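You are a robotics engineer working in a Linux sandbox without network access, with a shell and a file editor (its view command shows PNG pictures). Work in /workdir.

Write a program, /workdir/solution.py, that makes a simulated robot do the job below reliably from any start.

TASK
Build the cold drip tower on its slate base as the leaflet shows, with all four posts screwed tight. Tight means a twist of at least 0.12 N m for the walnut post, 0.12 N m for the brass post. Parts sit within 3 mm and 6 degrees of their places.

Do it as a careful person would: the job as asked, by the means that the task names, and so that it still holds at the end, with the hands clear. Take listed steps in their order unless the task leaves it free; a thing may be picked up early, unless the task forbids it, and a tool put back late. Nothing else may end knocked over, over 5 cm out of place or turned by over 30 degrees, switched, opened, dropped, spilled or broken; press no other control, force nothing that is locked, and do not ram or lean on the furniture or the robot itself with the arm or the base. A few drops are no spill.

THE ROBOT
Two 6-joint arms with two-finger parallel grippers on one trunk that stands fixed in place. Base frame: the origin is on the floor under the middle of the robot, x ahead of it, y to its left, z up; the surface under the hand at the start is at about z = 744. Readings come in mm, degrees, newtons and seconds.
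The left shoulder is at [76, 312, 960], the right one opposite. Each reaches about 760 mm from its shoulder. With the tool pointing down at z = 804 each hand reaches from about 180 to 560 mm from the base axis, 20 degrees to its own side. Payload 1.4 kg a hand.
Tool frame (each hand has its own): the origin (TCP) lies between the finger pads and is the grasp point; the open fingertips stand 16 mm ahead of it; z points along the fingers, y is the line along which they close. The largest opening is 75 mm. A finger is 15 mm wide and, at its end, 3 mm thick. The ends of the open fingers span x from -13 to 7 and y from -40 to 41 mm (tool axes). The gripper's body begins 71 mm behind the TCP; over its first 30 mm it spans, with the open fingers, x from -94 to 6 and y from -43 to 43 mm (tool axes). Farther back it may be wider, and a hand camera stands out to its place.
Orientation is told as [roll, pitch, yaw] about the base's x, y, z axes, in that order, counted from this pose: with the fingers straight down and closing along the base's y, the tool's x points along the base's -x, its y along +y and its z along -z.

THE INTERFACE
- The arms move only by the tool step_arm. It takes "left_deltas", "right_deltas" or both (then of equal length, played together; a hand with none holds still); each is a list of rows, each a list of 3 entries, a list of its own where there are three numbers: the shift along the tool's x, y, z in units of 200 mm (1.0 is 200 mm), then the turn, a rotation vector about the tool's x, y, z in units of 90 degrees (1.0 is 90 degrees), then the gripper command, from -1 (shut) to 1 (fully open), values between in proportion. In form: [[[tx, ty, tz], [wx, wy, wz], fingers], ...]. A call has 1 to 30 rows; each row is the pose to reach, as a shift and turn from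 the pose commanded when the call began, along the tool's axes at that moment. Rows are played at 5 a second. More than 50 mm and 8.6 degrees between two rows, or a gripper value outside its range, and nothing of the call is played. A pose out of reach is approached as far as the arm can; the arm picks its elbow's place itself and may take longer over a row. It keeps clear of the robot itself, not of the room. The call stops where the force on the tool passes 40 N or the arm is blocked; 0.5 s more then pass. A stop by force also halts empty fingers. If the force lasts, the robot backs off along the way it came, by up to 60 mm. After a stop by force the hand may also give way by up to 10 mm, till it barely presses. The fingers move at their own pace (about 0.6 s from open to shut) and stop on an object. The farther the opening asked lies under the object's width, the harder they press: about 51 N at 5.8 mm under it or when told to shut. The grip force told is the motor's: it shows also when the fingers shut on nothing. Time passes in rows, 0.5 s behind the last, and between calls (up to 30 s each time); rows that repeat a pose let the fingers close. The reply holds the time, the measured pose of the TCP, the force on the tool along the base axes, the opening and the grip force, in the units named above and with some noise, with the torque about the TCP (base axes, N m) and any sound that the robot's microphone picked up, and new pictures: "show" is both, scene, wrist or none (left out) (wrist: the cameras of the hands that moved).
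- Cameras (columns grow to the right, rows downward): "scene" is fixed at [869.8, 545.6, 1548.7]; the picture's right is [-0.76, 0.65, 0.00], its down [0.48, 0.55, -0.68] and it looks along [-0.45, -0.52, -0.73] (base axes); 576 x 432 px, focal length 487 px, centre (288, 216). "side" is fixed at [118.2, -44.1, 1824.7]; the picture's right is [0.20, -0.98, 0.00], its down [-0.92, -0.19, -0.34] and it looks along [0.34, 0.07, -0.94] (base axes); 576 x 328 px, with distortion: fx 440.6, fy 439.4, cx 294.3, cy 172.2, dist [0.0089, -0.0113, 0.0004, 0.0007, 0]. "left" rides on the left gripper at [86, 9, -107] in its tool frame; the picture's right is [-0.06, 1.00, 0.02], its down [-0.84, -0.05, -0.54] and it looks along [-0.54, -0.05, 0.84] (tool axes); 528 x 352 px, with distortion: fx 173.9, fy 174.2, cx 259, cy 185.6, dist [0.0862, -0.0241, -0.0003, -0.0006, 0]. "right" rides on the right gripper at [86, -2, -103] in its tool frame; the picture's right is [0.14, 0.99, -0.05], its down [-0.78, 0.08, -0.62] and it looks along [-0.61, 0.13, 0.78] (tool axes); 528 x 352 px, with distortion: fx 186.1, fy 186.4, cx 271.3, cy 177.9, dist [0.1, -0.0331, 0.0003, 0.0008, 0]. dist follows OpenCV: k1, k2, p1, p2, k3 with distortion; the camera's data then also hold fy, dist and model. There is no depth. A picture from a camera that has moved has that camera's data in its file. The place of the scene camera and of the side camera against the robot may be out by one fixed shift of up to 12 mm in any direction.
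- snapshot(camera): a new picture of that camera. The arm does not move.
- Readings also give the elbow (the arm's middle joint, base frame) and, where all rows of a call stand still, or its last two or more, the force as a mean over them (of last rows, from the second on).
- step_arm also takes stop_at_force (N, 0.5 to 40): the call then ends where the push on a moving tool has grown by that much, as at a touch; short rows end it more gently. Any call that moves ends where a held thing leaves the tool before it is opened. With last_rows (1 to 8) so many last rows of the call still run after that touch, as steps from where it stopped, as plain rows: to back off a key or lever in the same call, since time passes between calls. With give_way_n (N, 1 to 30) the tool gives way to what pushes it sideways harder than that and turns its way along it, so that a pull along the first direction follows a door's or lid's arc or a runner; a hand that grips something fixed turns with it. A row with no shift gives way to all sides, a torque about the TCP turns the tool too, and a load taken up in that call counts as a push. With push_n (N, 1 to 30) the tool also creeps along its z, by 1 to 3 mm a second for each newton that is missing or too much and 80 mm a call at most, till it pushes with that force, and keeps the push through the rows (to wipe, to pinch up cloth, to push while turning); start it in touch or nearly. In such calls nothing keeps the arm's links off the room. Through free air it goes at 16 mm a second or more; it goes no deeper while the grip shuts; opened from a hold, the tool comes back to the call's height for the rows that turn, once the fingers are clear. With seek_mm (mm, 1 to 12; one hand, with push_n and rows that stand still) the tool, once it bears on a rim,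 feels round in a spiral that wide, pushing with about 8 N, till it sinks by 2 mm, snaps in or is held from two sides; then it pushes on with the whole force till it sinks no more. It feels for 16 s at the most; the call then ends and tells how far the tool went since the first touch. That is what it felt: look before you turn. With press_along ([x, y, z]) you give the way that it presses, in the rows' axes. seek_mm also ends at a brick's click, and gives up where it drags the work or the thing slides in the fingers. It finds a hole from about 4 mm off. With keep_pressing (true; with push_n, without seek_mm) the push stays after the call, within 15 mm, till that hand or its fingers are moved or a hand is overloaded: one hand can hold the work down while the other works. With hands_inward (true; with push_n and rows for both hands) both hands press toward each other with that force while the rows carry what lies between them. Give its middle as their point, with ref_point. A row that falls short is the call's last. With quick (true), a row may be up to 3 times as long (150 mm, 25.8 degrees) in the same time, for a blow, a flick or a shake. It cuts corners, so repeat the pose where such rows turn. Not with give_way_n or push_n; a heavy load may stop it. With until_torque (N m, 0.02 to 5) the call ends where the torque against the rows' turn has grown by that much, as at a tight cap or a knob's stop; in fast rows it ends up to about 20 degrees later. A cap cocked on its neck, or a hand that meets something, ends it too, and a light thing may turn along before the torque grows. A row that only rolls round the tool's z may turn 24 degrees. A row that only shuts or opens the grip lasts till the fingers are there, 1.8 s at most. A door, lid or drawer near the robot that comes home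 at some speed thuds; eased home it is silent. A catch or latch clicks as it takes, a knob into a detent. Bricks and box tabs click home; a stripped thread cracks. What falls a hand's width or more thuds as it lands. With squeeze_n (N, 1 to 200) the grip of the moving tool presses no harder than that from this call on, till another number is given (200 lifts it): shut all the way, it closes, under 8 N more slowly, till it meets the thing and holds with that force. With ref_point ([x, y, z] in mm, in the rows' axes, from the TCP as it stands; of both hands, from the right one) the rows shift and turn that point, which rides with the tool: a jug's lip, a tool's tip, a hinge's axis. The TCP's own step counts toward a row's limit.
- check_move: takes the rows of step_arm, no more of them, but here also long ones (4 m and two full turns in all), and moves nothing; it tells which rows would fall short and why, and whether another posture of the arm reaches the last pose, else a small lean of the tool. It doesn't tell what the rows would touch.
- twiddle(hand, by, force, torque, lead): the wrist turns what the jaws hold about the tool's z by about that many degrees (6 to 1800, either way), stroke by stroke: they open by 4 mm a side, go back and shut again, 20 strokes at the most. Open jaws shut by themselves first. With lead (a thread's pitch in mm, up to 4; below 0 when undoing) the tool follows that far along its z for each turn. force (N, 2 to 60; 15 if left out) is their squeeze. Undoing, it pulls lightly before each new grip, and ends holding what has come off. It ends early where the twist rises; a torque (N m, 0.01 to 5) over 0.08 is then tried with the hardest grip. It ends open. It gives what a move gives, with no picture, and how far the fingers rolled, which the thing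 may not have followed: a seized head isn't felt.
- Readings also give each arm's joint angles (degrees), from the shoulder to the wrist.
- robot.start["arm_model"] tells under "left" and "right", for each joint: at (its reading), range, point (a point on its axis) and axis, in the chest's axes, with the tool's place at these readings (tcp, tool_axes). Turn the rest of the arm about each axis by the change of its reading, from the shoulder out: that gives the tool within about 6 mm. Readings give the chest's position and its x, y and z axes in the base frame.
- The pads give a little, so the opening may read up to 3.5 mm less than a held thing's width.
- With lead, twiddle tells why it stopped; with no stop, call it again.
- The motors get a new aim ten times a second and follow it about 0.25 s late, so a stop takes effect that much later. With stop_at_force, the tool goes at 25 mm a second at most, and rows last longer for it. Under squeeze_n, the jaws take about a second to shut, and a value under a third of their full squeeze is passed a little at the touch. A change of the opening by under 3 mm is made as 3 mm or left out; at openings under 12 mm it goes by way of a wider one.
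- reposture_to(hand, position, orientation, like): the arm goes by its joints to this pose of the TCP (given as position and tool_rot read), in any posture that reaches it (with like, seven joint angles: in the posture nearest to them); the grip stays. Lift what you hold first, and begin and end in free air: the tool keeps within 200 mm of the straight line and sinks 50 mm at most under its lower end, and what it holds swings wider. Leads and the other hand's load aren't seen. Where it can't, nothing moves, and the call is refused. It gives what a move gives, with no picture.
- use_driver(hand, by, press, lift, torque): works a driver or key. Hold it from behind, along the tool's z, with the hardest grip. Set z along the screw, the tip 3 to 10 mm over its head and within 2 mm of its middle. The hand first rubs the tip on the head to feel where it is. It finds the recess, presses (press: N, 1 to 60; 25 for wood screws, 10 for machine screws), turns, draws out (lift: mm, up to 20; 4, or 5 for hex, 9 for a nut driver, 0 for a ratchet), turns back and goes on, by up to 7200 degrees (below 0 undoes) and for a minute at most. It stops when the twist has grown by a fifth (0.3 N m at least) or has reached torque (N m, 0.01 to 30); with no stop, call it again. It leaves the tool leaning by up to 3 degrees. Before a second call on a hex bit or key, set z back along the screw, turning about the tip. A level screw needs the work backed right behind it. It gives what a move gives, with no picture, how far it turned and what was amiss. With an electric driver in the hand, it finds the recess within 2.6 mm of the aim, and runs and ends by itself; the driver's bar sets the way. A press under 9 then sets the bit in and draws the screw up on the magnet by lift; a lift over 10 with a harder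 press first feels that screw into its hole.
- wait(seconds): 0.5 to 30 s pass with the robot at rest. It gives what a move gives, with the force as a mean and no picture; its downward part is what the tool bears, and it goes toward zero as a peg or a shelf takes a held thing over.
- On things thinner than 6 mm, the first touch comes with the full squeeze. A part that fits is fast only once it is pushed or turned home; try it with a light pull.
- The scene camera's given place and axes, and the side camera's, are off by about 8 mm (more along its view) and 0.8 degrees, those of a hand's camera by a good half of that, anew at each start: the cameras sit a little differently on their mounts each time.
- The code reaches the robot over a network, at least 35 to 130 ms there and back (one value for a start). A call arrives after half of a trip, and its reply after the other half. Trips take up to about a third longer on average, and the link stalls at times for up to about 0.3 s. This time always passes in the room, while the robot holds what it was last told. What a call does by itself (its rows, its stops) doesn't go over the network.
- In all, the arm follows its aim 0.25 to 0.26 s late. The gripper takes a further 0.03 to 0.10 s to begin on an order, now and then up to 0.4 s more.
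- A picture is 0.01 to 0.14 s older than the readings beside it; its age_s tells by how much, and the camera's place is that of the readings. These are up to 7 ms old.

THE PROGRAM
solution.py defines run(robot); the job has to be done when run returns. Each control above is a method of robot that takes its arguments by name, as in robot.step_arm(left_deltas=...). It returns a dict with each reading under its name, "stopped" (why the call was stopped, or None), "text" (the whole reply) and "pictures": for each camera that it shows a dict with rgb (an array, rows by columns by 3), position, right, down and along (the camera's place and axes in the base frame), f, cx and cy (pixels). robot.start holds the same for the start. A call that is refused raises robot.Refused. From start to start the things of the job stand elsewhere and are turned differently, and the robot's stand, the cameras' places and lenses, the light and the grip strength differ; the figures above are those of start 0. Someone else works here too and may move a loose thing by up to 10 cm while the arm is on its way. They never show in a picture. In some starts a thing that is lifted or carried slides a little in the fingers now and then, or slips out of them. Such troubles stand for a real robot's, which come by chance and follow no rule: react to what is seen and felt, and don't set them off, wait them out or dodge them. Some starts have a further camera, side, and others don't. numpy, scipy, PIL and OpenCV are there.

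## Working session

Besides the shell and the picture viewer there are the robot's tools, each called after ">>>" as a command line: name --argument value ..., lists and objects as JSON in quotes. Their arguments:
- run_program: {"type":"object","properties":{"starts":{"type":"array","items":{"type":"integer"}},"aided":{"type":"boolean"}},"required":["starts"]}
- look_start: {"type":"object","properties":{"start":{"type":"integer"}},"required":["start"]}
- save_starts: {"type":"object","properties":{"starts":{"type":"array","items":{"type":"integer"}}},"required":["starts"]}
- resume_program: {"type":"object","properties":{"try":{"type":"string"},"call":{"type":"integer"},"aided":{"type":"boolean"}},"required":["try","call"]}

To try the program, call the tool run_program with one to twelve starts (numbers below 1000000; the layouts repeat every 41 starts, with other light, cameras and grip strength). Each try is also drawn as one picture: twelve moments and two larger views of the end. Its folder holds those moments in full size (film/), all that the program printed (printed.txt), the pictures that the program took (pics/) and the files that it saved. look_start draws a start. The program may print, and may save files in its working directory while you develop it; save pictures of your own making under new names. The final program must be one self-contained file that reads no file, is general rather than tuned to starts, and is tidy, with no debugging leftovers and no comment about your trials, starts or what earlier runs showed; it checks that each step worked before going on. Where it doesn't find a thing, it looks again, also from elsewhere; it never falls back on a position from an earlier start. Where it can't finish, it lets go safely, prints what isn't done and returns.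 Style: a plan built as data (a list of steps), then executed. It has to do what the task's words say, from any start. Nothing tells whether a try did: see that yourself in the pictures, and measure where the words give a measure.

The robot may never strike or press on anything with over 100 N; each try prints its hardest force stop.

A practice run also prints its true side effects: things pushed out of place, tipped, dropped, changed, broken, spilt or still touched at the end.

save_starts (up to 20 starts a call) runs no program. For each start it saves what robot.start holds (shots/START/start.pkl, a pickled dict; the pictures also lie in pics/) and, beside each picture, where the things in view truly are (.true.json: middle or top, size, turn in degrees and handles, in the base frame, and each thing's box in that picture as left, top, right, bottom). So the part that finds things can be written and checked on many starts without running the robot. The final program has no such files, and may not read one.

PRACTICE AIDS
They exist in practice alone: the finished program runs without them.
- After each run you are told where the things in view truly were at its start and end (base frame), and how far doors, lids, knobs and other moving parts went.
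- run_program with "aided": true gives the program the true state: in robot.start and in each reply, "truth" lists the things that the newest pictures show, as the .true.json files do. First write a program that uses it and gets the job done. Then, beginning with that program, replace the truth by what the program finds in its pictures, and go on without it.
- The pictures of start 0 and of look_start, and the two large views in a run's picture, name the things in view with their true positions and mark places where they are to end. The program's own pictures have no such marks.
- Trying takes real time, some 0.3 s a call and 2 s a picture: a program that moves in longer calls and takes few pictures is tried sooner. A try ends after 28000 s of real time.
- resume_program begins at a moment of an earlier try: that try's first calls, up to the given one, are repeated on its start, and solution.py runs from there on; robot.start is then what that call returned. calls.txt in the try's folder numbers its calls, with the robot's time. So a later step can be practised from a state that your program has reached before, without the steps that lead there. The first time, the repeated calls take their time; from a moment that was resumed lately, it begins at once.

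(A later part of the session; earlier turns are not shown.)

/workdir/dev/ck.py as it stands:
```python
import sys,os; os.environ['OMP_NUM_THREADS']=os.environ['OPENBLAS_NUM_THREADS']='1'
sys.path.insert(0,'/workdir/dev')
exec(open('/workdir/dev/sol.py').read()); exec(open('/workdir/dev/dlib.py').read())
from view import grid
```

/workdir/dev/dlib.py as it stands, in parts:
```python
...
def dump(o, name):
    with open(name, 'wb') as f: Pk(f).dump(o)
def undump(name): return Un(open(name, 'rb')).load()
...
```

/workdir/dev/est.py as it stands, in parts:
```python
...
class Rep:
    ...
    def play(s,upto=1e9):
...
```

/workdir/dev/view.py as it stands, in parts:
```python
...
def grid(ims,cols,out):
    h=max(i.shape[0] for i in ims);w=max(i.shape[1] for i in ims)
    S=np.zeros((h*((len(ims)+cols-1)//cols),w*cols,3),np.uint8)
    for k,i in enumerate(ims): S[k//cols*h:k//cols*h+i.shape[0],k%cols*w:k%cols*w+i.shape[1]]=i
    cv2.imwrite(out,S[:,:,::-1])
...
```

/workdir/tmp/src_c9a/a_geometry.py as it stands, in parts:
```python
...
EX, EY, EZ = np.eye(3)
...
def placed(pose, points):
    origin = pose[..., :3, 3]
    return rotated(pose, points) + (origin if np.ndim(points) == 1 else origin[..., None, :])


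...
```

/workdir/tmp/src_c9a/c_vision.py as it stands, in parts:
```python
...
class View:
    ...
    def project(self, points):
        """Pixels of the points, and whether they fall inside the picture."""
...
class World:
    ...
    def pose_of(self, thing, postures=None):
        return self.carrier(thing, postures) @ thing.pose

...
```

```bash
cd /workdir && sed -n 331,600p src/c_vision.py
```

```text
    def pose_of(self, thing, postures=None):
        return self.carrier(thing, postures) @ thing.pose

    def goal(self, seat):
        """The pose of a seat; between two supports it lies along their line."""
        poses = [self.pose_of(support) @ seat.pose for support in seat.supports]
        if len(poses) == 1:
            return aligned(poses[0], rotated(aligned(self.pose_of(seat.supports[0]), EZ), seat.pose[:3, 2]))
        return shift(np.mean(poses, axis=0)[:3, 3]) @ turn(EZ, heading((poses[0] - poses[1])[:3, 3]))

    def solids(self, shape, pose):
        return shape.solids * (1, 1, 1, self.scale) @ inverse(pose)

    def aim(self, view, margin=2):
        """Set the view's camera pose and gripper mask from the present estimate."""
        tool = self.tool(view.hand, view.posture)
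        view.pose = tool @ self.mounts[view.hand]
        view.mask_gripper(tool, margin)

    def outline(self, shape, poses, eye, stride):
        """Edge samples of a shape at each pose, in the base frame."""
        eyes = np.einsum("nij,ni->nj", poses[:, :3, :3], eye - poses[:, :3, 3]) / self.scale
        samples, seen = shape.outline(eyes, stride)
        samples = rotated(poses[:, None], samples) * self.scale
        samples[:, :, 0] += poses[:, None, :3, 3]
        return samples, seen

    def behind_other_arm(self, view, points):
        hand = OTHER[view.hand]
        posture = view.postures[hand]
        balls = arm_balls(self.frames(hand, posture), hand_balls(posture.opening, self.mounts[hand]))
        centres, spots = balls[:, :3] - view.eye, points - view.eye
        along = unit(spots) @ centres.T
        crossed = norm(centres) ** 2 - along ** 2 < (balls[:, 3] + 3) ** 2
        return np.any(crossed & (along > 0) & (along < norm(spots)[..., None] + 3), axis=-1)


class Adjustment:
    """Least-squares update of the world model from a set of views."""

    DRAWS = np.r_[np.zeros((1, 6)), np.random.default_rng(0).normal(size=(600, 6))]

    def __init__(self, world, views):
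        self.world, self.views = world, views
        postures = {id(p): (hand, p) for view in views for hand, p in view.postures.items()
                    if hand == view.hand or any(t.holder == hand for t in world.things)}.values()
        self.postures = [posture for _, posture in postures]
        self.known = len(world.covariance)
        self.covariance = np.pad(world.covariance, (0, 6 * len(postures)))
        self.covariance[self.known:, self.known:] = np.diag(np.ravel(
            [SLACK_SPREAD ** 2 + (1 - world.familiarity(hand, p.joints) ** 2) * QUIRK_SPREAD ** 2 for hand, p in postures]))
        self.prior = self.information = np.linalg.inv(self.covariance)
        self.gone = np.concatenate([np.zeros(self.known)] + [p.slack for p in self.postures])
        self.before = [(world, name, copy(getattr(world, name)))
                       for name in ("scale", "errors", "quirks", "stands", "mounts", "covariance")]
        self.before += [(t, "pose", t.pose) for t in world.things] + [(p, "slack", p.slack) for p in self.postures]

    def undo(self):
        for owner, name, value in self.before:
            setattr(owner, name, copy(value))

    def _slack_slot(self, posture):
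        first = self.known + 6 * [id(p) for p in self.postures].index(id(posture))
        return slice(first, first + 6)

    def tool_links(self, hand, posture):
        """How the tool twists about the base's origin as the state changes."""
        frames = self.world.frames(hand, posture)
        slope = twist_transfer(frames[6, :3, 3], np.zeros(3)) @ jacobian(frames)
        links = self.rider_links(np.eye(4), self.world.stands[hand], self.world.stand_slots[hand])
        links[:, self.world.error_slots[hand]] = slope @ posture.terms
        links[:, self.world.quirk_slots[hand]] = slope * self.world.familiarity(hand, posture.joints)
        links[:, self._slack_slot(posture)] = slope
        return links

    def rider_links(self, tool, pose, slot):
        """The same for something whose pose is kept in the tool's frame."""
        links = np.zeros((6, len(self.gone)))
        links[:, slot] = twist_transfer((tool @ pose)[:3, 3], np.zeros(3)) @ np.kron(np.eye(2), tool[:3, :3])
        return links

    def thing_links(self, thing, postures):
        links = self.rider_links(self.world.carrier(thing, postures), thing.pose, thing.slot)
        if thing.holder:
            return links + self.tool_links(thing.holder, postures[thing.holder])
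        return links + self.thing_links(thing.parent, postures) if thing.parent else links

    def mount_links(self, view):
        world = self.world
        return self.rider_links(world.tool(view.hand, view.posture), world.mounts[view.hand],
                                world.mount_slots[view.hand])

    def solve(self, terms):
        """The step of the state that best meets the (links, matrix, vector) terms."""
        matrix, vector = self.prior.copy(), -self.prior @ self.gone
        for links, own_matrix, own_vector in terms:
            used = np.flatnonzero(links.any(axis=0))
            links = links[:, used]
            matrix[np.ix_(used, used)] += links.T @ own_matrix @ links
            vector[used] += links.T @ own_vector
        self.information = matrix
        return np.linalg.solve(matrix, vector)

    def apply(self, step):
        world = self.world
        self.gone += step
        world.scale *= 1 + step[world.SCALE] / 100
        for hand in SIDE:
            world.errors[hand] = world.errors[hand] + step[world.error_slots[hand]]
            world.quirks[hand] = world.quirks[hand] + step[world.quirk_slots[hand]]
            world.stands[hand] = twisted(world.stands[hand], step[world.stand_slots[hand]])
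            world.mounts[hand] = twisted(world.mounts[hand], step[world.mount_slots[hand]])
        for thing in world.things:
            thing.pose = twisted(thing.pose, step[thing.slot])
        for posture in self.postures:
            posture.slack = posture.slack + step[self._slack_slot(posture)]
        self.covariance = np.linalg.inv(self.information)
        known = self.covariance[:self.known, :self.known]
        world.covariance = (known + known.T) / 2
        for view in self.views:
            world.aim(view)

    def _sighting(self, view, samples, spacing, origin, links, scaled, least_reach):
        links = np.r_[twist_transfer(np.zeros(3), origin) @ links, np.zeros((1, len(self.gone)))]
        links[6, self.world.SCALE] = scaled
        sighting = Sighting(view, samples, spacing, origin, links, self.covariance, least_reach)
        if sighting.trust.sum() < 3:
            return None
        sighting.search()
        return sighting

    def _finger_sightings(self, view, least_reach):
        tool = self.world.tool(view.hand, view.posture)
        samples = rotated(tool, finger_edges(view.posture.opening))
        samples[:, 0] += tool[:3, 3]
        samples = samples[view.project(samples[:, 0])[1]]
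        yield None, self._sighting(view, samples, EDGE_STEP, tool[:3, 3], -self.mount_links(view), 0, least_reach)

    def _thing_sightings(self, view, things, least_reach):
        world = self.world
        camera_links = self.tool_links(view.hand, view.posture) + self.mount_links(view)
        poses = {thing: world.pose_of(thing, view.postures) for thing in world.things}
        middles = {t: placed(poses[t], EZ * t.shape.height / 2) - view.eye for t in world.things}
        sizes = {t: np.arcsin(min(1, 1.1 * np.hypot(t.shape.radius, t.shape.height / 2) / norm(middles[t])))
                 for t in world.things}
        for thing in things:
            pose, distance = poses[thing], norm(middles[thing])
            if distance > 3.4 * view.focus[0] + 100 or middles[thing] @ view.pose[:3, 2] < -thing.shape.radius / 2:
                continue
            stride = max(1, int(2.0 * distance / view.focus[0] / EDGE_STEP))
            samples, seen = world.outline(thing.shape, pose[None], view.eye, stride)
            samples = samples[seen & view.sees(samples[:, :, 0])[1]]
            if len(samples) < 4:
                continue
            blockers = [world.solids(t.shape, poses[t]) for t in world.things
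                        if t is not thing and not t.shape.clear
                        and unit(middles[t]) @ unit(middles[thing]) > np.cos(sizes[t] + sizes[thing])]
            samples = samples[~hidden(np.concatenate(blockers + [ROBOT_SHADE]), samples[:, 0], view.eye, 0.8)
                              & ~world.behind_other_arm(view, samples[:, 0])]
            links = self.thing_links(thing, view.postures) - camera_links
            yield thing, self._sighting(view, samples, EDGE_STEP * stride, pose[:3, 3], links, 1, least_reach)

    def _guess(self, sightings):
        """Move outlines together to the best of many states that are drawn from the present doubt."""
        if all(sighting.doubt < 0.7 for sighting in sightings):
            return
        slopes, trust, offsets, strengths = map(np.concatenate, zip(
            *[(s.slopes[:, :7] @ s.links, s.trust, s.offsets, s.strengths) for s in sightings]))
        used = np.flatnonzero(slopes.any(axis=0))
        motions = slopes[:, used] @ np.linalg.cholesky(self.covariance[np.ix_(used, used)] + 1e-7 * np.eye(len(used)))
        powers, modes = np.linalg.eigh(motions.T * trust @ motions / trust.sum())
        motions, sizes = motions @ modes[:, -6:], np.sqrt(np.maximum(powers[-6:], 1e-6))
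        chosen = np.searchsorted(np.cumsum(trust), np.linspace(0.005, 0.995, 100) * trust.sum())
        best = np.zeros((1, 6))
        for pixels, count, width in ((6, 600, 1.2), (1.0, 40, 0.9), (0.4, 30, 0.7)):
            spread = np.minimum(1.4 * sizes ** 2 / (sizes ** 2 + 0.2), pixels / sizes)
            draws = (best[:, None] + spread * self.DRAWS[:count]).reshape(-1, 6)
            fit = agreement(offsets[chosen], strengths[chosen], draws @ motions[chosen].T, width).max(axis=-1).mean(axis=-1)
            best = draws[np.argsort(0.006 * norm(draws) ** 2 - fit)[:8]]
        for sighting, moved in zip(sightings, np.split(motions @ best[0], np.cumsum([len(s.trust) for s in sightings]))):
            sighting.moved = moved

    def fit_edges(self, things, steady=(), fingers=False, rounds=2):
        """Fit the outlines of the things, the steady ones as one scene; returns the sightings of each."""
        found = []
        for view in self.views:
            self.world.aim(view)
        for count in range(rounds):
            least_reach = 0.3 if count else 0.6
            found = [pair for view in self.views for pair in self._thing_sightings(view, things, least_reach)]
            if fingers:
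                found += [pair for view in self.views for pair in self._finger_sightings(view, least_reach)]
            found = [(thing, sighting) for thing, sighting in found if sighting]
            for group in ([[s for thing, s in found if thing in steady and s.view is view] for view in self.views]
                          + [[s] for thing, s in found if thing not in steady]):
                self._guess(group)
            for width in (1.0, 0.7, 0.6) if count else (1.4, 1.2, 1.0, 0.8, 0.7):
                step = self.solve((s.links, *s.equations(width)) for _, s in found)
                for _, sighting in found:
                    sighting.follow(step)
            self.apply(step)
        return {thing: [s for t, s in found if t is thing] for thing in things + [None]}

    def fit_features(self, matches):
        """Make matched picture features agree with the cameras' poses."""
        for width in (0.08, 0.05, 0.03, 0.015, 0.008, 0.005, 0.003, 0.003):
            links = {view: twist_transfer(np.zeros(3), view.eye)
                     @ (self.tool_links(view.hand, view.posture) + self.mount_links(view)) for view in self.views}
            terms = []
            for first, second, a, b in matches:
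                a, b, line = rotated(first.pose, a), rotated(second.pose, b), first.eye - second.eye
                normal = np.cross(a, b)
                turn_a, turn_b = np.cross(a, np.cross(b, line)), np.cross(b, np.cross(line, a))
                size = np.hypot(norm(turn_a), norm(turn_b))
                miss = normal @ line / size
                normal -= np.outer(normal @ unit(line), unit(line))
                slopes = np.c_[normal, turn_a * RAD, -normal, turn_b * RAD] / size[:, None]
                weighted = slopes.T / (1 + (miss / width) ** 2) ** 2 / max(width, 0.012) ** 2
                terms.append((np.r_[links[first], links[second]], weighted @ slopes, -weighted @ miss))
            self.apply(self.solve(terms))


def match_features(world, views):
    """Pairs of views with the rays of the features that both show."""
    detector = cv2.SIFT_create(900, contrastThreshold=0.012, enable_precise_upscale=True)
    features = {}
    for view in views:
        world.aim(view, margin=8)
        keys, codes = detector.detectAndCompute(cv2.cvtColor(view.rgb, cv2.COLOR_RGB2GRAY), view.free)
        if len(keys) > 10:
            rays = view.rays(np.array([key.pt for key in keys]))
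            spots = placed(view.pose, rays * 2000)
            keep = view.project(spots)[1] & ~world.behind_other_arm(view, spots)
            if keep.sum() > 10:
                features[view] = rays[keep], np.sqrt(codes / codes.sum(axis=1, keepdims=True))[keep]
    matches = []
    for first, second in combinations(features, 2):
        likeness = features[first][1] @ features[second][1].T
        partner = likeness.argmax(axis=1)
        gaps = 1 + np.partition(-likeness, 1, axis=1)[:, :2]
        good = (gaps[:, 0] < 0.6 * gaps[:, 1]) & (likeness.argmax(axis=0)[partner] == np.arange(len(partner)))
        if good.sum() >= 10 and norm(first.eye - second.eye) > 30:
            matches.append((first, second, features[first][0][good], features[second][0][partner[good]]))
    return matches


def fit_mount(world, views):
    """Locate a camera on its hand by the fingers, which stand still while the background blurs."""
    view = copy(views[0])
    view.smooth = np.mean([other.smooth for other in views], axis=0)
    view.pose = world.mounts[view.hand]
    samples = finger_edges(view.posture.opening)
    across = 1.5 * view.trace(samples)[1]
    span = np.arange(-10, 11)
    shifts = rotated(view.pose, list(product(span, span, 2 * span)))
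    pixels, inside = view.project(samples[:, 0] - shifts[:, None])
    rise = np.log((view.colours(pixels + across).sum(axis=-1) + 60) / (view.colours(pixels - across).sum(axis=-1) + 60))
    adjustment = Adjustment(world, [view])
    step = np.zeros(len(adjustment.gone))
    step[world.mount_slots[view.hand]][:3] = shifts[np.argmax(np.sum(rise * inside, axis=1))]
    adjustment.apply(step)
    return adjustment.fit_edges([], fingers=True, rounds=4)[None][0].support
```

```bash
cd /workdir && cat src/b_shapes.py
```

```text
# ------------------------------------------------------------------ shapes

EDGE_STEP = 2.5
FACETS = 12


def prism(x, low, high):
    """Bounding planes of a cone's frustum between two (radius, height) pairs."""
    (r0, z0), (r1, z1) = low, high
    out, up = unit(np.array([z1 - z0, r0 - r1], float))
    a = np.arange(FACETS) * 2 * np.pi / FACETS
    sides = np.c_[out * np.cos(a), out * np.sin(a), np.full(FACETS, up),
                  -out * (0.966 * r0 + x * np.cos(a)) - up * z0]
    return np.r_[sides, [[0, 0, -1, z0], [0, 0, 1, -z1]]]


def block(low, high):
    """Bounding planes of a box."""
    return np.resize(np.r_[np.c_[-np.eye(3), low], np.c_[np.eye(3), np.negative(high)]], (FACETS + 2, 4))


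def depth_outside(solids, points):
    """How far each point lies outside each convex solid."""
    flat = solids.reshape(-1, 4).astype(np.float32)
    heights = flat[:, :3] @ points.reshape(-1, 3).T.astype(np.float32) + flat[:, 3:]
    depth = heights.reshape(len(solids), FACETS + 2, points.size // 3).max(axis=1)
    return depth.T.reshape(points.shape[:-1] + (len(solids),))


def hidden(solids, points, eye, slack=0.25):
    """Whether a solid lies between each point and the eye."""
    flat = solids.reshape(-1, 4).astype(np.float32)
    shape = (len(solids), FACETS + 2, points.size // 3)
    start = flat[:, :3] @ points.reshape(-1, 3).T.astype(np.float32) + flat[:, 3:] + slack
    rate = flat[:, :3] @ (eye - points).reshape(-1, 3).T.astype(np.float32)
    crossing = -start / np.where(rate == 0, 1e-9, rate)
    enter = np.where(rate < 0, crossing, 0).reshape(shape).max(axis=1, initial=0)
    leave = np.where(rate >= 0, crossing, 1).reshape(shape).min(axis=1, initial=1)
    return (enter < leave).any(axis=0).reshape(points.shape[:-1])


def outside(gaps):
    """Signed distance from a box, given the gaps to it along its axes."""
    return norm(np.maximum(gaps, 0)) + np.minimum(gaps.max(axis=-1), 0)


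def straight_edge(start, end, face, other_face):
    """Edge samples: point, tangent and the spans of the two faces that meet there."""
    start, end = np.array(start, float), np.array(end, float)
    count = max(1, int(norm(end - start) / EDGE_STEP) - 1)
    points = start + np.outer(np.arange(1, count + 1) / (count + 1), end - start)
    return np.stack(np.broadcast_arrays(points, unit(end - start), face, other_face), axis=1)


def round_edge(x, corner, before, after):
    count = max(8, int(2 * np.pi * corner[0] / EDGE_STEP))
    a = np.arange(count) * 2 * np.pi / count
    out = np.c_[np.cos(a), np.sin(a), 0 * a]
    point, face, other_face = (out * r + EZ * z for r, z in (corner, before, after))
    return np.stack([point + EX * x, np.cross(EZ, out), face - point, other_face - point], axis=1)


class Shape:
    """Edges, smooth flanks and solids of a part, with its foot at the origin."""

    def __init__(self, name):
        self.name = name
        self.edges = np.zeros((0, 4, 3))
        self.tubes = np.zeros(0)
        self.flanks = np.zeros((0, 5))
        self.solids = np.zeros((0, FACETS + 2, 4))
        self.sleeves = np.zeros((0, 5))
        self.box = self.mouth = self.inside = None
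        self.round, self.clear = True, False
        self.paint = []

    def _add_edges(self, edges, tube=0.0):
        self.edges = np.r_[self.edges, edges]
        self.tubes = np.r_[self.tubes, np.full(len(edges), tube)]
        self.height = np.max(self.edges[:, 0, 2] + self.tubes)
        self.radius = norm(self.edges[:, 0, :2]).max()

    def _add_flank(self, x, low, high):
        facing = unit(np.array([high[1] - low[1], low[0] - high[0]], float))
        spots = np.linspace(low, high, max(3, int((high[1] - low[1]) / EDGE_STEP) + 1))[1:-1]
        self.flanks = np.r_[self.flanks, [(x, *spot, *facing) for spot in spots]]

    def turned(self, *profile, at=(0,)):
        """Add a turned piece; its (radius, height) profile runs up the outside, then inward."""
        bore = profile[-1][0] or -np.inf
        for x in at:
            for before, corner, after in zip(((0, profile[0][1]),) + profile, profile, profile[1:]):
                self._add_edges(round_edge(x, corner, before, after))
            for (r0, z0), (r1, z1) in zip(profile, profile[1:]):
                if z1 > z0:
                    self._add_flank(x, (r0, z0), (r1, z1))
                    self.solids = np.r_[self.solids, [prism(x, (r0, z0), (r1, z1))]]
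                    self.sleeves = np.r_[self.sleeves, [(x, min(bore, r0 - 2), max(r0, r1), z0, z1)]]
        return self

    def slab(self, length, width, height, holes=()):
        self.round, self.box = False, np.array([length, width, height]) / 2
        corners = np.array([(1, 1, 0), (-1, 1, 0), (-1, -1, 0), (1, -1, 0)]) * (length / 2, width / 2, 0)
        up = EZ * height
        for k in range(4):
            a, b, c = corners[k], corners[k - 1], corners[k - 2]
            self._add_edges(straight_edge(a, b, c - b, up))
            self._add_edges(straight_edge(a + up, b + up, c - b, -up))
            self._add_edges(straight_edge(b, b + up, a - b, c - b))
        for x, radius in holes:
            self._add_edges(round_edge(x, (radius, height), (radius + 9, height), (radius, 0)))
        self.solids = np.r_[self.solids, [block(corners[2], corners[0] + up)]]
        return self

    def dished(self, *profile):
        """Add the edges of a hollow, which show even between narrow faces; the profile runs inward over its rim."""
        self.mouth = profile[1][0] + 0.1
        for before, corner, after in zip(profile, profile[1:], profile[2:]):
            self._add_edges(round_edge(0, corner, before, after) * [[1], [1], [3], [3]])
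        return self

    def glazed(self, floor, rim):
        """Make the part a glass, whose inner wall shows through from its floor to its rim."""
        self.clear, self.inside = True, np.transpose([floor, rim])
        self._add_edges(round_edge(0, floor, (0, floor[1]), (0, floor[1])))
        self._add_flank(0, floor, rim)
        return self

    def hoop(self, radius, height, tube):
        for side in (-1, 1):
            self._add_edges(round_edge(0, *[(radius, height)] * 3), side * tube)
        self.sleeves = np.r_[self.sleeves, [(0, radius - tube, radius + tube, height - tube, height + tube)]]
        return self

    def domed(self, radius, height):
        """Add a ball about a point of the axis; its outline is sampled across evenly spread tangents."""
        tangents = (turn(EZ, 137.5 * np.arange(26)) @ turn(EY, np.arcsin(np.linspace(-0.96, 0.96, 26)) / RAD))[:, :3, 0]
        self._add_edges(np.stack(np.broadcast_arrays(EZ * height, tangents, 0 * EZ, 0 * EZ), axis=1), radius)
        self.solids = np.r_[self.solids, [prism(0, (radius, height), (0.7 * radius, height + 0.7 * radius))]]
        self.sleeves = np.r_[self.sleeves, [(0, -np.inf, radius, height, height + radius)]]
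        return self

    def painted(self, colour, heights, radius=0.0, spots=None):
        """Note the colour that shows at these heights, on a circle or at the given spots."""
        if spots is None:
            spots = turn(EZ, np.arange(0, 360, 60 if radius else 360))[:, :2, 0] * radius
        self.paint.append((colour, np.array([(*spot, z) for spot in spots for z in heights], float)))
        return self

    def distance(self, points):
        x, inner, outer, low, high = self.sleeves.T
        r, z = np.hypot(points[..., :1] - x, points[..., 1:2]), points[..., 2:]
        gaps = np.stack([np.maximum(inner - r, r - outer), np.maximum(low - z, z - high)], axis=-1)
        nearest = outside(gaps).min(axis=-1, initial=np.inf)
        return nearest if self.round else np.minimum(nearest, outside(np.abs(points - self.box * EZ) - self.box))

    def balls(self):
        """Small spheres (x, y, z, radius) spread over the part's surface."""
        x, r, z = self.flanks[:, :3].T
        rays = turn(EZ, np.arange(0, 360, 30))[:, None, :3, 0]
        points = np.r_[self.edges[:, 0], np.concatenate(rays * r[:, None] + np.c_[x, 0 * x, z])]
        chosen = np.unique(np.floor(points / (18, 18, 10)), axis=0, return_index=True)[1]
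        return np.c_[points[chosen], np.ones(len(chosen))]

    def outline(self, eyes, stride=1):
        """Edge samples as seen from each eye, and which of them the part does not hide."""
        eyes = eyes[:, None]
        edges = np.tile(self.edges[::stride], (len(eyes), 1, 1, 1))
        if self.tubes.any():
            bulge = unit(np.cross(edges[:, :, 1], eyes - edges[:, :, 0])) * self.tubes[::stride, None]
            edges += bulge[:, :, None] * np.array([1, 0, -2, -2])[:, None]
        x, r, z, out, up = self.flanks[::stride].T
        relative = eyes - np.outer(x, EX)
        grazing = (r + up / out * (z - relative[..., 2])) / np.maximum(norm(relative[..., :2]), 1e-6)
        samples, exists = [edges], [np.ones(edges.shape[:2], bool)]
        for side in (-1, 1):
            a = heading(relative) * RAD + side * np.arccos(np.clip(grazing, -1, 1))
            ray = np.stack([np.cos(a), np.sin(a), 0 * a], axis=-1)
            radial = ray * r[:, None]
            samples.append(np.stack([radial + np.outer(x, EX) + np.outer(z, EZ),
                                     np.outer(out, EZ) - ray * up[:, None], -2 * radial, -2 * radial], axis=2))
            exists.append(np.abs(grazing) < 0.95)
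        samples = np.concatenate(samples, axis=1)
        points = samples[:, :, 0]
        seen = ~hidden(self.solids, points, eyes)
        if self.clear:
            seen |= norm(points[..., :2]) < np.interp(points[..., 2], *self.inside[::-1], left=0) + 0.05
        elif self.mouth:
            sight = eyes - points
            crossing = points + sight * (self.height - points[..., 2:]) / np.maximum(sight[..., 2:], 1e-3)
            seen |= norm(crossing[..., :2]) < self.mouth
        return samples, np.concatenate(exists, axis=1) & seen


BASE_TOP, WALNUT_TOP, BRASS_TOP, DECK_TOP, GLASS_FLOOR = 19.9, 96.0, 100.0, 12.0, 18.0
WALNUT_X, BRASS_X = 72.0, 50.0

# Brightness, redness and yellowness against the table's grey: the spread, then the usual shades.
COLOURS = {
    "table": [(0.16, 0.03, 0.04), (0, 0, 0)],
    "board": [(0.2, 0.06, 0.09), (0.1, 0.24, 0.39)],
    "slate": [(0.17, 0.04, 0.05), (-0.55, 0, -0.02)],
    "black": [(0.28, 0.06, 0.07), (-0.85, 0.04, 0.02)],
    "walnut": [(0.24, 0.09, 0.11), (-0.4, 0.35, 0.2)],
    "turned walnut": [(0.3, 0.09, 0.17), (-1.05, 0.48, 0.48), (-0.6, 0.38, 0.28)],
    "cork": [(0.17, 0.06, 0.1), (0.06, 0.31, 0.44)],
    "glass": [(0.22, 0.1, 0.18), (0, 0.08, 0.15)],
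    "amber": [(0.3, 0.17, 0.28), (-0.6, 0.55, 0.53)],
    "blue": [(0.25, 0.07, 0.14), (-0.48, -0.16, -0.17)],
    "white": [(0.14, 0.04, 0.05), (0.6, 0.05, 0.06), (0.33, 0.02, 0.06)],
    "steel": [(0.25, 0.05, 0.07), (0.5, 0.03, 0.03), (0.2, 0.02, 0.03)],
    "red": [(0.28, 0.2, 0.14), (-0.15, 0.85, 0)],
    "brass": [(0.35, 0.12, 0.28), (0.1, 0.22, 0.9), (-0.35, 0.3, 1.05), (-0.85, 0.43, 1.55), (-1.3, 0.55, 2)],
    "beech": [(0.35, 0.12, 0.2), (-0.3, 0.45, 0.55)],
}

BOARD = (Shape("board").slab(269.3, 269.3, 10).painted("board", [10], spots=product((-120, -45, 45, 120), repeat=2))
         .painted("table", [0], spots=[(x, y) for a in (-152, 152) for b in (-90, 90) for x, y in ((a, b), (b, a))]))
BASE = (Shape("slate base").slab(189.1, 119.2, BASE_TOP).hoop(31.4, 21.7, 1.45)
        .turned((3.5, BASE_TOP), (3.5, 30.5), (0, 30.5), at=(-WALNUT_X, WALNUT_X))
        .painted("slate", [17], spots=product((-80, -40, 0, 40, 80), (-47, 47))))
LONG_DECK = (Shape("long deck").slab(169.2, 57.5, DECK_TOP, [(0, 19.2), (-WALNUT_X, 5.2), (WALNUT_X, 5.2)])
             .turned((3.5, DECK_TOP), (3.5, 22.7), (0, 22.7), at=(-BRASS_X, BRASS_X))
             .painted("walnut", [9], spots=product((-75, -38, 38, 75), (-18, 18))))
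SHORT_DECK = (Shape("short deck").slab(127.4, 57.5, DECK_TOP, [(0, 19.2), (-BRASS_X, 4.1), (BRASS_X, 4.1)])
              .painted("walnut", [9], spots=product((-55, -28, 28, 55), (-18, 18))))
COASTER = Shape("cork coaster").turned((28.4, 0), (28.4, 9), (0, 9)).painted("cork", [7], 20)
WALNUT_POST = (Shape("walnut post").turned((9.9, 0), (9.9, WALNUT_TOP), (4.7, WALNUT_TOP), (4.6, 107), (0, 107))
               .painted("turned walnut", [16, 48, 80]))
BRASS_POST = (Shape("brass post").turned((9, 0), (9, BRASS_TOP), (3.8, BRASS_TOP), (3.8, 123), (0, 123))
              .painted("brass", [16, 48, 80]))
SERVER = (Shape("glass server").turned((25.5, 0), (27.9, 69.8), (25.6, 69.8))
          .glazed((23.2, 4.2), (25.6, 69.8)).painted("glass", [24, 48]))
RING = (Shape("seat ring").turned((18.5, 0), (19, 7.8), (23.9, 7.8), (23.9, 16), (14.8, 16), (14.8, 0))
        .painted("black", [12], 19.5))
AMBER_GLASS = (Shape("amber glass").turned((13.6, 0), (14, 13.8), (27, 13.8), (27, 65.7), (24.5, 65.7))
               .glazed((24.5, GLASS_FLOOR), (24.5, 65.7)).painted("amber", [24, 48]))
BLUE_GLASS = (Shape("blue glass").turned((13.6, 0), (14, 13.8), (27, 13.8), (27, 79.7), (24.5, 79.7))
              .glazed((24.5, GLASS_FLOOR), (24.5, 79.7)).painted("blue", [24, 48]))
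FILTER = (Shape("white filter").turned((22.3, 0), (22.6, 5.9), (2.5, 5.9), (2.5, 30.3), (6.9, 30.3), (6.7, 41), (0, 41))
          .painted("white", [4], 15))
SPREADER = (Shape("drip spreader").turned((23.1, 0), (23.5, 5.2), (27.7, 5.2), (27.8, 14.8), (24.7, 14.8))
            .dished((27.8, 14.8), (24.7, 14.8), (24, 6.5), (2.5, 2.8), (2.5, 0)).painted("steel", [8], 14))
NOZZLE = (Shape("drip nozzle").turned((5.8, 0), (6.6, 26.2), (11.6, 26.2), (11.6, 29), (2.3, 29), (2.3, 66),
                                      (7.4, 66), (7.3, 77.5), (0, 77.5))
          .painted("red", [72]).painted("brass", [16, 24]))
COVER = (Shape("walnut cover").turned((23.4, 0), (24, 5.7), (27.4, 5.7), (27.5, 12.9), (7.8, 12.9), (7.1, 25.8), (0, 25.8))
         .painted("walnut", [10], 19).painted("brass", [20]))
FINIAL = Shape("brass finial").turned((9.1, 0), (9.3, 16.8)).domed(9.2, 16.8).painted("brass", [8, 16])
HOLDER = Shape("wooden holder").turned((15.2, 0), (15.3, 26), (7.2, 26), (7.2, 0)).painted("beech", [16], 10)

# The three ridges of the finger on +y, from its root to its tip.
FINGER_INNER = np.array([(5, 3, -52), (5, 0.5, -11.8), (5, 0, 16)])
FINGER_OUTER = np.array([(5.1, 24.2, -52), (5, 7.6, -11.8), (5, 2.7, 16)])
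FINGER_BACK = np.array([(-54.5, 2.6, -38), (-18.7, 0.2, 1.2), (-5.2, 0.1, 16)])


def finger_edges(opening):
    """Edge samples of both fingers in the tool's frame."""
    edges = [straight_edge((4, -1, 16.5), (4, 3, 16.5), -9 * EZ, -9 * EZ)]
    for k in range(2):
        edges.append(straight_edge(*FINGER_OUTER[k:k + 2], -9 * EY, -9 * EY))
        edges.append(straight_edge(*FINGER_BACK[k:k + 2], 9 * EY, 9 * EY))
    edges = np.concatenate(edges)
    edges[:, 0, 1] += opening / 2
    return np.r_[edges, edges * (1, -1, 1)]


def gripper_hulls(opening):
    """Corner points of the convex pieces of the gripper that its own camera sees."""
    hulls = [np.array(list(product((-94, 8), (-48, 48), (-92, -53)))),
             np.array(list(product((-70, -14), (-30, 30), (-135, -92))))]
    for side in (1, -1):
        root = list(product((-94, 7), (3, 25), (-70, -50)))
        for corners in (np.r_[FINGER_INNER, FINGER_OUTER, FINGER_BACK, [(-72, 3, -55)]], root):
            hulls.append((corners + EY * opening / 2) * (1, side, 1))
    return hulls


def ball_row(start, end, count):
    return np.linspace(start, end, count)


FINGER_BALLS = np.concatenate([
    ball_row((4, 1.4, 14, 2), (-4, 1.4, 14, 2), 3), ball_row((3.5, 2, 8.5, 2.6), (-9, 1.5, 8.5, 2.4), 4),
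    ball_row((2.5, 2.6, 2, 3.3), (-15, 1.8, 2, 2.7), 4), ball_row((2, 3.3, -5.5, 4), (-21, 2.2, -5.5, 3.2), 4),
    ball_row((0.5, 4.5, -14, 5.2), (-28, 3, -14, 4), 4), ball_row((-1, 7, -24, 7), (-36, 4, -24, 5.5), 4),
    ball_row((-3, 10, -37, 9.5), (-46, 7, -37, 7.5), 4), ball_row((-4, 15, -55, 11), (-82, 12, -60, 10), 5)])
BODY_BALLS = np.concatenate(
    [ball_row((x, -30, -74, 14), (x, 30, -74, 14), 4) for x in (-8, -80)]
    + [ball_row((-26, y, -74, 14), (-62, y, -74, 14), 3) for y in (-30, 30)]
    + [list(product((1, -89), (-38, 38), [-68], [7])), ball_row((-44, 0, -100, 31), (-44, 0, -180, 31), 4),
       [(-80, 0, -98, 16)]])
ARM_BALLS = [(1, ball_row((0, 0, 90, 50), (0, 0, 264, 55), 3)),
             (2, ball_row((30, 0, 55, 48), (245, 0, 60, 42), 5)),
             (3, np.array([(35, 0, 0, 38), (74, 0, 62, 42), (35, 0, 50, 36)]))]


def hand_balls(opening, camera):
    """Spheres (x, y, z, radius) that cover the gripper and its camera, in the tool's frame."""
    finger = FINGER_BALLS + (0, opening / 2, 0, 0)
    housing = placed(camera, (0, 6, -12))
    bracket = ball_row((-10, 0, -122, 6), (*housing, 6), 8)[:-1]
    return np.r_[finger, finger * (1, -1, 1, 1), BODY_BALLS, bracket, [(*housing, 18)]]


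HAND_BALL_COUNT = len(hand_balls(0, np.eye(4)))


def moved_balls(pose, balls):
    centres = placed(pose, balls[:, :3])
    return np.concatenate([centres, np.broadcast_to(balls[:, 3:], centres.shape[:-1] + (1,))], axis=-1)


def arm_balls(frames, tool_balls):
    return np.concatenate([moved_balls(frames[..., link, :, :], balls)
                           for link, balls in ARM_BALLS + [(6, tool_balls)]], axis=-2)
```

```bash
cd /workdir && cat dev/mont.py; cat dev/est.py; cat dev/lg.sh; grep -n "finial" runs/021_start164/say.txt | head -60 | cut -c1-220
```

```text
import sys,cv2,glob,numpy as np
from view import grid
run=glob.glob(f'/workdir/runs/{sys.argv[1]}*')[0]; sc=float(sys.argv[2]); ims=[]
for a in sys.argv[4:]:
    n,*c=a.split(':'); f=sorted(glob.glob(f'{run}/o{int(n.strip("lr")):04d}{n.lstrip("0123456789")}*'))[0]; im=cv2.imread(f)[:,:,::-1]
    if c: c=[int(x) for x in c[0].split(',')]; im=im[c[1]:c[3],c[0]:c[2]]
    im=cv2.resize(im,None,fx=sc,fy=sc,interpolation=cv2.INTER_AREA); cv2.putText(im,f[-9:-4],(3,14),0,.5,(255,255,0)); ims.append(im)
grid(ims,int(sys.argv[3]),'/workdir/tmp/a.png')
"""replay a run's estimator events with the present code"""
from ck import *
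import json,copy as _c
cv2.setNumThreads(1)
TN={'slate base':'slate tower base','seat ring':'black seat ring','amber glass':'amber grounds glass','blue glass':'blue water glass'}
class Rep:
    def __init__(s,run,fresh=False):
        s.dir=sorted(glob.glob(f'/workdir/runs/{run}*'))[0]; s.ev=pickle.load(open(s.dir+'/events.pkl','rb')); s.fresh=fresh
        s.P=sorted([f for f in glob.glob(s.dir+'/pics/*.png') if not os.path.basename(f).startswith('000_')],key=lambda f:int(os.path.basename(f).split('_')[0]))
        s.start=pickle.load(open(s.dir+'/start.pkl','rb')); s.w=World(s.start); s.last={}; s.T={}
    def posture(s,h,raw):
        old=s.last.get(h)
        if old is not None and old.n==raw[0]: return old
        p=Posture(raw[1],raw[2],error_terms(raw[1],raw[3]),np.zeros(6)); p.n=raw[0]; p.command=raw[3]
        s.last[h]=p; return p
    def view(s,raw):
        f=s.P[raw[1]]; v=View(raw[0],dict(json.load(open(f[:-3]+'json')),rgb=cv2.imread(f)[:,:,::-1].copy()),{h:s.posture(h,r) for h,r in raw[2].items()}); s.w.aim(v); return v
    def sync(s,old):
        w=s.w; B=w.base.pose@inverse([p for i,n,p,*_ in old if n=='slate base'][0])
        for i,n,p,holder,parent,seat in old:
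            if i not in s.T:
                c=[t for t in w.things if t.shape.name==n and t not in s.T.values() and norm((t.pose-B@p)[:3,3])<15]
                s.T[i]=c[0] if c else w.add(SHAPES[n],B@p,(1,1,1,1,1,1))
            s.T[i].seat=seat or None
        w.things=[s.T[i] for i,*_ in old]
    def play(s,upto=1e9):
        for name,n,a in s.ev:
            w=s.w
            if n>upto: return
            if name=='survey':
                f=s.dir+'/survey.pkl'
                if s.fresh or not os.path.exists(f):
                    s.V=[s.view(r) for r in a[0]]; survey(w,s.V,[p.shape for p in PLAN]); dump(w,f)
                else: s.w=w=undump(f)
                w.covariance*=4
                if w.base.pose[0,0]<0: w.base.pose=w.base.pose@turn(EZ,180)
            elif name=='track':
                s.sync(a[5]); V=[s.view(r) for r in a[0]]; wanted=[s.T[i] for i in a[2]]
                s.before=[t.pose for t in wanted]; s.args=(w,V,[s.T[i] for i in a[1]],wanted,a[3])
                if n==upto: return
                r=track(*s.args); yield n,V,wanted,r,{s.T[i]:v for i,v in a[4].items()},a[6]
            elif name=='reset' and a[0] in s.T: w.reset(s.T[a[0]],*a[1:5],parent=s.T.get(a[5]))
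            elif name=='loosen' and a[0] in s.T: w.loosen(s.T[a[0]].slot,*a[1:])
            elif name=='find_base_again': find_base_again(Finder(w,[s.view(r) for r in a[0]]))
    def err(s,t,V,truth):
        w=s.w; g=lambda t:placed(w.pose_of(t,V[0].postures),EZ*t.shape.height*w.scale/2)
        b=[x['centre'] for x in truth or [] if x['name']==TN['slate base']]
        if not b: return None
        e=[g(t)-g(w.base)-np.subtract(x['centre'],b[0]) for x in truth if x['name']==TN.get(t.shape.name,t.shape.name)]
        e=min(e,key=norm,default=None); return e if e is not None and norm(e)<25 else None
def per_view(V,wanted):
    return ' '.join(nm(t)[:9]+'='+'/'.join(''.join(f'{x.support:.2f}'[1:] for x in LAST['S'].get(t,[]) if x.view is v) or '-' for v in V) for t in wanted)
exec(os.environ.get('X',''))
if __name__=='__main__':
    R=Rep(sys.argv[1],'fresh' in sys.argv); lo,hi=int(sys.argv[2]),int(sys.argv[3]); os.makedirs('/workdir/runs/off',exist_ok=True)
    for n,V,wanted,r,old,truth in R.play(hi+.5):
        if n>=lo:
            e=R.err(wanted[0],V,truth); overlay(LAST['S'],f'/workdir/runs/off/o{n:04d}')
            print(n,''.join(v.hand[0] for v in V),per_view(V,wanted+[R.w.base]*(R.w.base not in wanted)),'' if e is None else e.round(1),*[v.posture.slack.round(1) for v in V if 'slack' in sys.argv])
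#!/bin/bash
# lg.sh RUN from to [pattern]
awk -F'[][ ]' -v a=$2 -v b=$3 '$2>=a && $2<=b' /workdir/runs/$1*/say.txt | sed -e 's/ miss \[.*//' -e 's/|.*upd/ upd/' -e 's/ s [01]\.[0-9]*$//' -e 's/  */ /g' -e 's/ entry.*//' -e 's/^\[\([0-9]*\) [0-9]*s\]/\1/' | grep -E "${4:-.}" | cut -c1-170
86:[169 236s]  obs l walnut_post=0.82 | board=0.92 brass_post=0.61 brass_post=0.83 walnut_post=0.56 short_deck=0.97 brass_finial=0.84 upd [-0.2  0.5  0.2  0.  -0.1  0.1] s 1.056
89:[174 243s]  obs l walnut_post=0.93 | board=0.90 brass_post=0.83 brass_post=0.83 walnut_post=0.83 seat_ring=0.98 brass_finial=0.60 upd [-0.2 -0.2  0.1  0.1  0.1 -0. ] s 1.055
92:[179 250s]  obs l walnut_post=0.91 | board=0.90 brass_post=0.81 brass_post=0.86 walnut_post=0.85 seat_ring=0.99 brass_finial=0.71 upd [ 0.2 -0.  -0.1 -0.   0.   0. ] s 1.055
544:[1048 1471s]  obs l brass_post=0.92 | board=0.94 short_deck=0.98 seat_ring=0.96 brass_finial=0.92 brass_finial=0.58 upd [-0.   0.7 -0.   0.4  0.  -0.1] s 1.055
547:[1053 1478s]  obs l brass_post=0.91 | board=0.99 short_deck=1.00 seat_ring=0.99 brass_finial=0.81 upd [ 0.  -0.  -0.  -0.1  0.   0. ] s 1.055
550:[1058 1485s]  obs l brass_post=0.88 | board=0.99 short_deck=1.00 seat_ring=0.98 brass_finial=1.00 brass_finial=0.84 upd [-0.2 -0.1  0.  -0.1  0.  -0. ] s 1.055
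556:[1069 1500s]  obs l brass_post=0.89 | board=0.99 seat_ring=1.00 brass_finial=0.86 upd [ 0.2 -0.5 -0.8  0.3  0.4 -0.3] s 1.055
678:[1309 1833s]  obs r seat_ring=0.96 | board=0.84 short_deck=0.95 seat_ring=0.82 brass_finial=0.95 upd [ 1.   0.6 -1.1  0.2 -0.   0.1] s 1.055
681:[1314 1840s]  obs r seat_ring=0.92 | board=0.78 short_deck=0.97 seat_ring=0.81 brass_finial=0.84 upd [-0.8  1.2  0.6 -0.1  0.1  0.3] s 1.055
684:[1319 1847s]  obs r seat_ring=0.85 | board=0.69 short_deck=0.99 seat_ring=0.83 brass_finial=0.86 upd [-0.  -1.   0.4 -0.2  0.1 -0. ] s 1.055
691:[1332 1869s]  obs r seat_ring=0.87 | board=0.79 short_deck=1.00 seat_ring=0.87 brass_finial=0.80 upd [-0.1 -0.8 -1.6 -0.7 -0.2 -0.4] s 1.055
848:[1578 2249s]  obs r short_deck=0.97 | slate_base=0.67 board=0.97 seat_ring=0.86 brass_finial=0.91 upd [ 0.1  0.3  1.1  0.2 -0.1 -0.1] s 1.055
851:[1583 2255s]  obs r short_deck=0.96 | board=0.98 seat_ring=0.66 brass_finial=0.80 upd [ 0.7  0.  -0.2 -0.1  0.  -0.2] s 1.055
854:[1588 2262s]  obs r short_deck=0.97 | board=0.91 seat_ring=0.65 brass_finial=0.82 upd [ 0.2 -0.3 -0.2 -0.   0.  -0. ] s 1.055
884:[1633 2331s]  obs l seat_ring=0.97 | board=0.97 brass_finial=0.97 brass_finial=0.69 upd [-0.  -0.3 -0.2  0.   0.  -0.1] s 1.055
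887:[1638 2338s]  obs l seat_ring=0.91 | board=0.73 brass_finial=0.75 brass_finial=0.69 upd [ 0.2 -0.6  0.2  0.2  0.1 -0.4] s 1.055
890:[1643 2345s]  obs l seat_ring=0.91 | board=0.60 brass_finial=0.85 brass_finial=0.68 upd [ 0.2 -0.4  0.   0.2  0.1 -0.1] s 1.055
895:[1652 2356s]  obs l seat_ring=0.83 | board=0.78 brass_finial=0.88 brass_finial=0.78 upd [-0.1  0.2  0.3 -0.4  0.6  0.4] s 1.055
1031:[1872 2673s] STEP first finial
1032:[1872 2673s]  plan brass_finial [454. 247. 759.] lean 0 right tilt 48 grip 0 merit -43.6 RELAY
1033:[1872 2673s]  plan brass_finial [588. 326. 757.] lean 88 left tilt -66 grip 0 merit -37.0 RELAY
1036:[1879 2705s]  obs l brass_finial=0.62 | board=0.98 brass_finial=0.99 upd [ 1.4 -0.5 -0.4  0.9  0.3 -0.8] s 1.055
1037:[1879 2705s]  plan brass_finial [590. 326. 757.] lean 88 left tilt -66 grip 0 merit -36.3 RELAY
1039:[1884 2722s]  obs l brass_finial=0.81 | board=1.00 upd [-0.1  0.4 -0.  -0.3 -0.2  0.7] s 1.055
1042:[1889 2729s]  obs l brass_finial=0.83 | board=0.99 upd [ 0.4 -0.1 -0.  -0.7 -0.3  0.8] s 1.055
1048:[1900 2745s]  obs l brass_finial=0.99 | board=1.00 upd [ 0.8 -0.1 -0.6  0.1 -1.3  0.1] s 1.055
1052:[1909 2762s]  obs lr brass_finial=0.81 slate_base=-1.00 | board=0.96 brass_finial=0.92 upd [ 0.7  0.3 -1.9 -0.1 -1.9 -0.2] s 1.055
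1054:[1913 2766s]  obs lr brass_finial=0.83 slate_base=-1.00 | board=0.96 brass_finial=0.93 upd [ 0.   0.2 -0.1 -0.1 -0.1 -0.3] s 1.055
1056:[1917 2771s]  obs lr brass_finial=0.73 slate_base=-1.00 | board=0.96 brass_finial=0.92 upd [-0.1 -0.1 -0.3  0.  -0.5 -0.1] s 1.055
1057:[1917 2771s]   MISFIT brass_finial held [-0.3  0.7  8.4] askew 0.4 entry 0.0
1059:[1921 2776s]  obs lr brass_finial=0.85 slate_base=-1.00 | board=0.96 brass_finial=0.93 upd [ 0.1 -0.2  0.3  0.2  0.7  0.2] s 1.055
1060:[1921 2776s]   MISFIT brass_finial held [1.4 0.6 1.9] askew 1.0 entry 0.0
1062:[1927 2781s]  obs lr brass_finial=0.92 | board=0.97 brass_finial=0.92 upd [-0.1  0.1  0.6  1.2  0.3 -0.9] s 1.055
1063:[1927 2781s]  plan brass_finial [454. 248. 760.] lean 0 right tilt 48 grip 0 merit -43.7 RELAY
1064:[1927 2781s]  plan brass_finial [443. 396. 759.] lean 91 left tilt 78 grip 0 merit -18.3 
1067:[1934 2806s]  obs l brass_finial=0.87 | board=1.00 upd [ 0.2  0.5 -0.1 -0.2 -0.1 -0.5] s 1.055
1068:[1934 2806s]  plan brass_finial [444. 397. 759.] lean 91 left tilt 78 grip 0 merit -18.4 
1070:[1941 2816s]  obs l brass_finial=0.67 | board=0.92 upd [-0.2  0.2  0.1  0.6  0.1  0.3] s 1.055
1073:[1946 2822s]  obs l brass_finial=0.70 | board=0.98 upd [ 0.8 -3.   1.9 13.6  8.9  0.5] s 1.055
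1078:[1954 2839s] FAILED the fingers did not get round the brass finial in carry_out>bring>pick
1080:[1956 2842s]  plan brass_finial [453. 248. 760.] lean 0 left tilt 48 grip 0 merit -41.0 RELAY
1081:[1956 2842s]  plan brass_finial [444. 394. 761.] lean 107 left tilt 90 grip 0 merit -18.4 
1083:[1959 2860s]  obs l brass_finial=0.58 | board=1.00 brass_finial=0.95 upd [ -4.4   5.5  -3.3 -11.4  -0.6   0.1] s 1.055
1084:[1959 2860s]  plan brass_finial [439. 399. 758.] lean 95 left tilt 84 grip 0 merit -16.5 
1086:[1964 2868s]  obs l brass_finial=0.67 | board=0.97 upd [ 2.7 -4.6 -1.4  5.6 -8.4 -1.3] s 1.055
1089:[1969 2875s]  obs l brass_finial=0.68 | board=0.97 upd [ 0.2 -0.7 -0.1  1.8  0.2 -0.2] s 1.055
1094:[1977 2890s] FAILED the fingers did not get round the brass finial in carry_out>bring>pick
1096:[1979 2893s]  plan brass_finial [454. 247. 760.] lean 0 left tilt 54 grip 0 merit -32.7 RELAY
1097:[1979 2893s]  plan brass_finial [442. 394. 756.] lean 101 left tilt 90 grip 1 merit -24.3 
1099:[1982 2912s]  obs l brass_finial=0.74 | board=1.00 brass_finial=0.99 upd [  0.6   5.1   2.  -15.4   1.   -1.1] s 1.055
1100:[1982 2912s]  plan brass_finial [443. 399. 758.] lean 86 left tilt 84 grip 0 merit -13.5 
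1102:[1987 2920s]  obs l brass_finial=0.57 | board=0.98 upd [-1.2 -1.4  1.5  0.6  0.5  0.5] s 1.055
1105:[1992 2926s]  obs l brass_finial=0.62 | board=0.96 upd [-0.1 -0.9  0.   0.3  0.2  0.4] s 1.055
1110:[2001 2937s]  obs l brass_finial=0.83 | board=0.93 upd [ 0.6  0.6 -5.6  0.  21.8  0.6] s 1.055
1111:[2001 2937s] FAILED the brass finial cannot be put down the way it is held in carry_out>bring>put
1113:[2003 2938s] FAILED the brass finial cannot be put down the way it is held in carry_out>bring>put
1118:[2014 2954s]  obs lr brass_finial=0.62 slate_base=0.65 | board=0.95 upd [-0.6 -0.4  1.5  0.1 -0.8 -0.2] s 1.055
1120:[2018 2959s]  obs lr brass_finial=0.59 slate_base=0.66 | board=0.95 upd [-1.3 -0.2  2.3 -0.1 -1.9 -1.4] s 1.055
1122:[2022 2964s]  obs lr brass_finial=0.58 slate_base=0.69 | board=0.96 upd [-0.2  0.1 -0.   0.1  0.   0.2] s 1.055
1123:[2022 2964s]   MISFIT brass_finial held [-2.2 -0.1  8.5] askew 0.2 entry 0.0
```

```bash
cd /workdir && cat dev/ck.py | head -30; cat dev/view.py | head -30; ls dev; ls runs | tail -30; df -h /workdir | tail -1
```

```text
import sys,os; os.environ['OMP_NUM_THREADS']=os.environ['OPENBLAS_NUM_THREADS']='1'
sys.path.insert(0,'/workdir/dev')
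exec(open('/workdir/dev/sol.py').read()); exec(open('/workdir/dev/dlib.py').read())
from view import grid
import sys,pickle,numpy as np,cv2
def load(run):
    import glob
    f=(glob.glob(f'/workdir/runs/{run}/log.pkl')+glob.glob(f'/workdir/runs/{run}*/log.pkl'))[0]
    return pickle.load(open(f,'rb'))
def pics(log):
    return [dict(p,cam=c,st=e['st'],tag=e['tag'],truth=e['o'].get('truth'),cmd=e['cmd']) for e in log for c,p in (e['o'].get('pictures') or {}).items()]
def grid(ims,cols,out):
    h=max(i.shape[0] for i in ims);w=max(i.shape[1] for i in ims)
    S=np.zeros((h*((len(ims)+cols-1)//cols),w*cols,3),np.uint8)
    for k,i in enumerate(ims): S[k//cols*h:k//cols*h+i.shape[0],k%cols*w:k%cols*w+i.shape[1]]=i
    cv2.imwrite(out,S[:,:,::-1])
if __name__=='__main__':
    P=pics(load(sys.argv[1])); sc=float(sys.argv[2]); cols=int(sys.argv[3]); crop=[int(v) for v in sys.argv[4].split(',')] if ',' in sys.argv[4] else None
    ims=[]
    for k in sys.argv[5:]:
        p=P[int(k)];im=p['rgb']
        if p['cam'] in('left','right'): im=im[::-1,::-1]
        if crop: im=im[crop[1]:crop[3],crop[0]:crop[2]]
        im=cv2.resize(np.ascontiguousarray(im),None,fx=sc,fy=sc,interpolation=cv2.INTER_CUBIC)
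        cv2.putText(im,f"{k} {p['tag']}",(3,14),0,0.5,(255,255,0)); ims.append(im)
    grid(ims,cols,'/workdir/tmp/a.png')
a3.py
boxpnp.py
build.py
calls.py
ck.py
dlib.py
e1.py
e2.py
e3.py
e4.py
e5.py
est.py
evt.py
fake.py
fitfinger.py
fitk.py
lg.sh
lim.py
mont.py
off.py
plot.py
rec.py
rect.py
sba.py
sol.py
st.sh
sub.py
t1.py
t10.py
t11.py
t12.py
t13.py
t14.py
t15.py
t16.py
t17.py
t18.py
t19.py
t2.py
t20.py
t21.py
t22.py
t23.py
t24.py
t25.py
t26.py
t27.py
t28.py
t29.py
t3.py
t30.py
t31.py
t32.py
t33.py
t34.py
t35.py
t36.py
t37.py
t38.py
t39.py
t4.py
t40.py
t41.py
t42.py
t43.py
t44.py
t45.py
t46.py
t47.py
t48.py
t5.py
t6.py
t7.py
t8.py
t9.py
tr.py
tru.py
view.py
x1.py
x2.py
x3.py
x4.py
x5.py
xlib.py
018_start5
018_start6
018_start7
018_start8
018_start9
019_start3
020_start101
020_start103
020_start104
020_start108
020_start43
020_start52
020_start69
020_start81
020_start85
020_start87
020_start94
020_start98
021_start100
021_start113
021_start115
021_start116
021_start117
021_start125
021_start164
021_start90
021_start97
021_start99
022_start115
off
/dev/vda        252G   11G   71G  14% /
```

```bash
cd /workdir/dev && cat > t50.py <<'EOF'
# cache the states around the lying finial of 021_start164 and 021_start113
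from est import *
R=Rep('021_start164'); out=[]
import time
for n,V,wanted,r,old,truth in R.play(1946.5):
    if n>=1879 and n<=1946:
        dump((R.w,V,wanted),f'/workdir/tmp/fin164_{n}.pkl')
print('ok')
EOF
time python3 t50.py
```

```text
ok
real	1m11.851s
user	1m10.404s
sys	0m0.661s
```

```bash
cd /workdir/dev && cat > t51.py <<'EOF'
from ck import *
ims=[]
for n in (1879,1884,1889,1900,1909,1921,1927,1934,1941):
    w,V,wanted=undump(f'/workdir/tmp/fin164_{n}.pkl'); t=wanted[0]
    for v in V:
        c=v.project(placed(w.pose_of(t,v.postures),EZ*13))[0]
        im=cv2.getRectSubPix(v.rgb,(64,64),tuple(map(float,c))); im=cv2.resize(im,None,fx=4,fy=4,interpolation=cv2.INTER_CUBIC)
        p=(v.project(placed(w.pose_of(t,v.postures),EZ*0))[0]-c+32)*4; cv2.circle(im,tuple(p.astype(int).tolist()),3,(255,0,255),-1)
        im=im[::-1,::-1].copy(); cv2.putText(im,f'{n}{v.hand[0]}',(3,14),0,.5,(255,0,0)); ims.append(im)
grid(ims,4,'/workdir/tmp/a.png')
EOF
python3 t51.py
```

```text
(no output)
```

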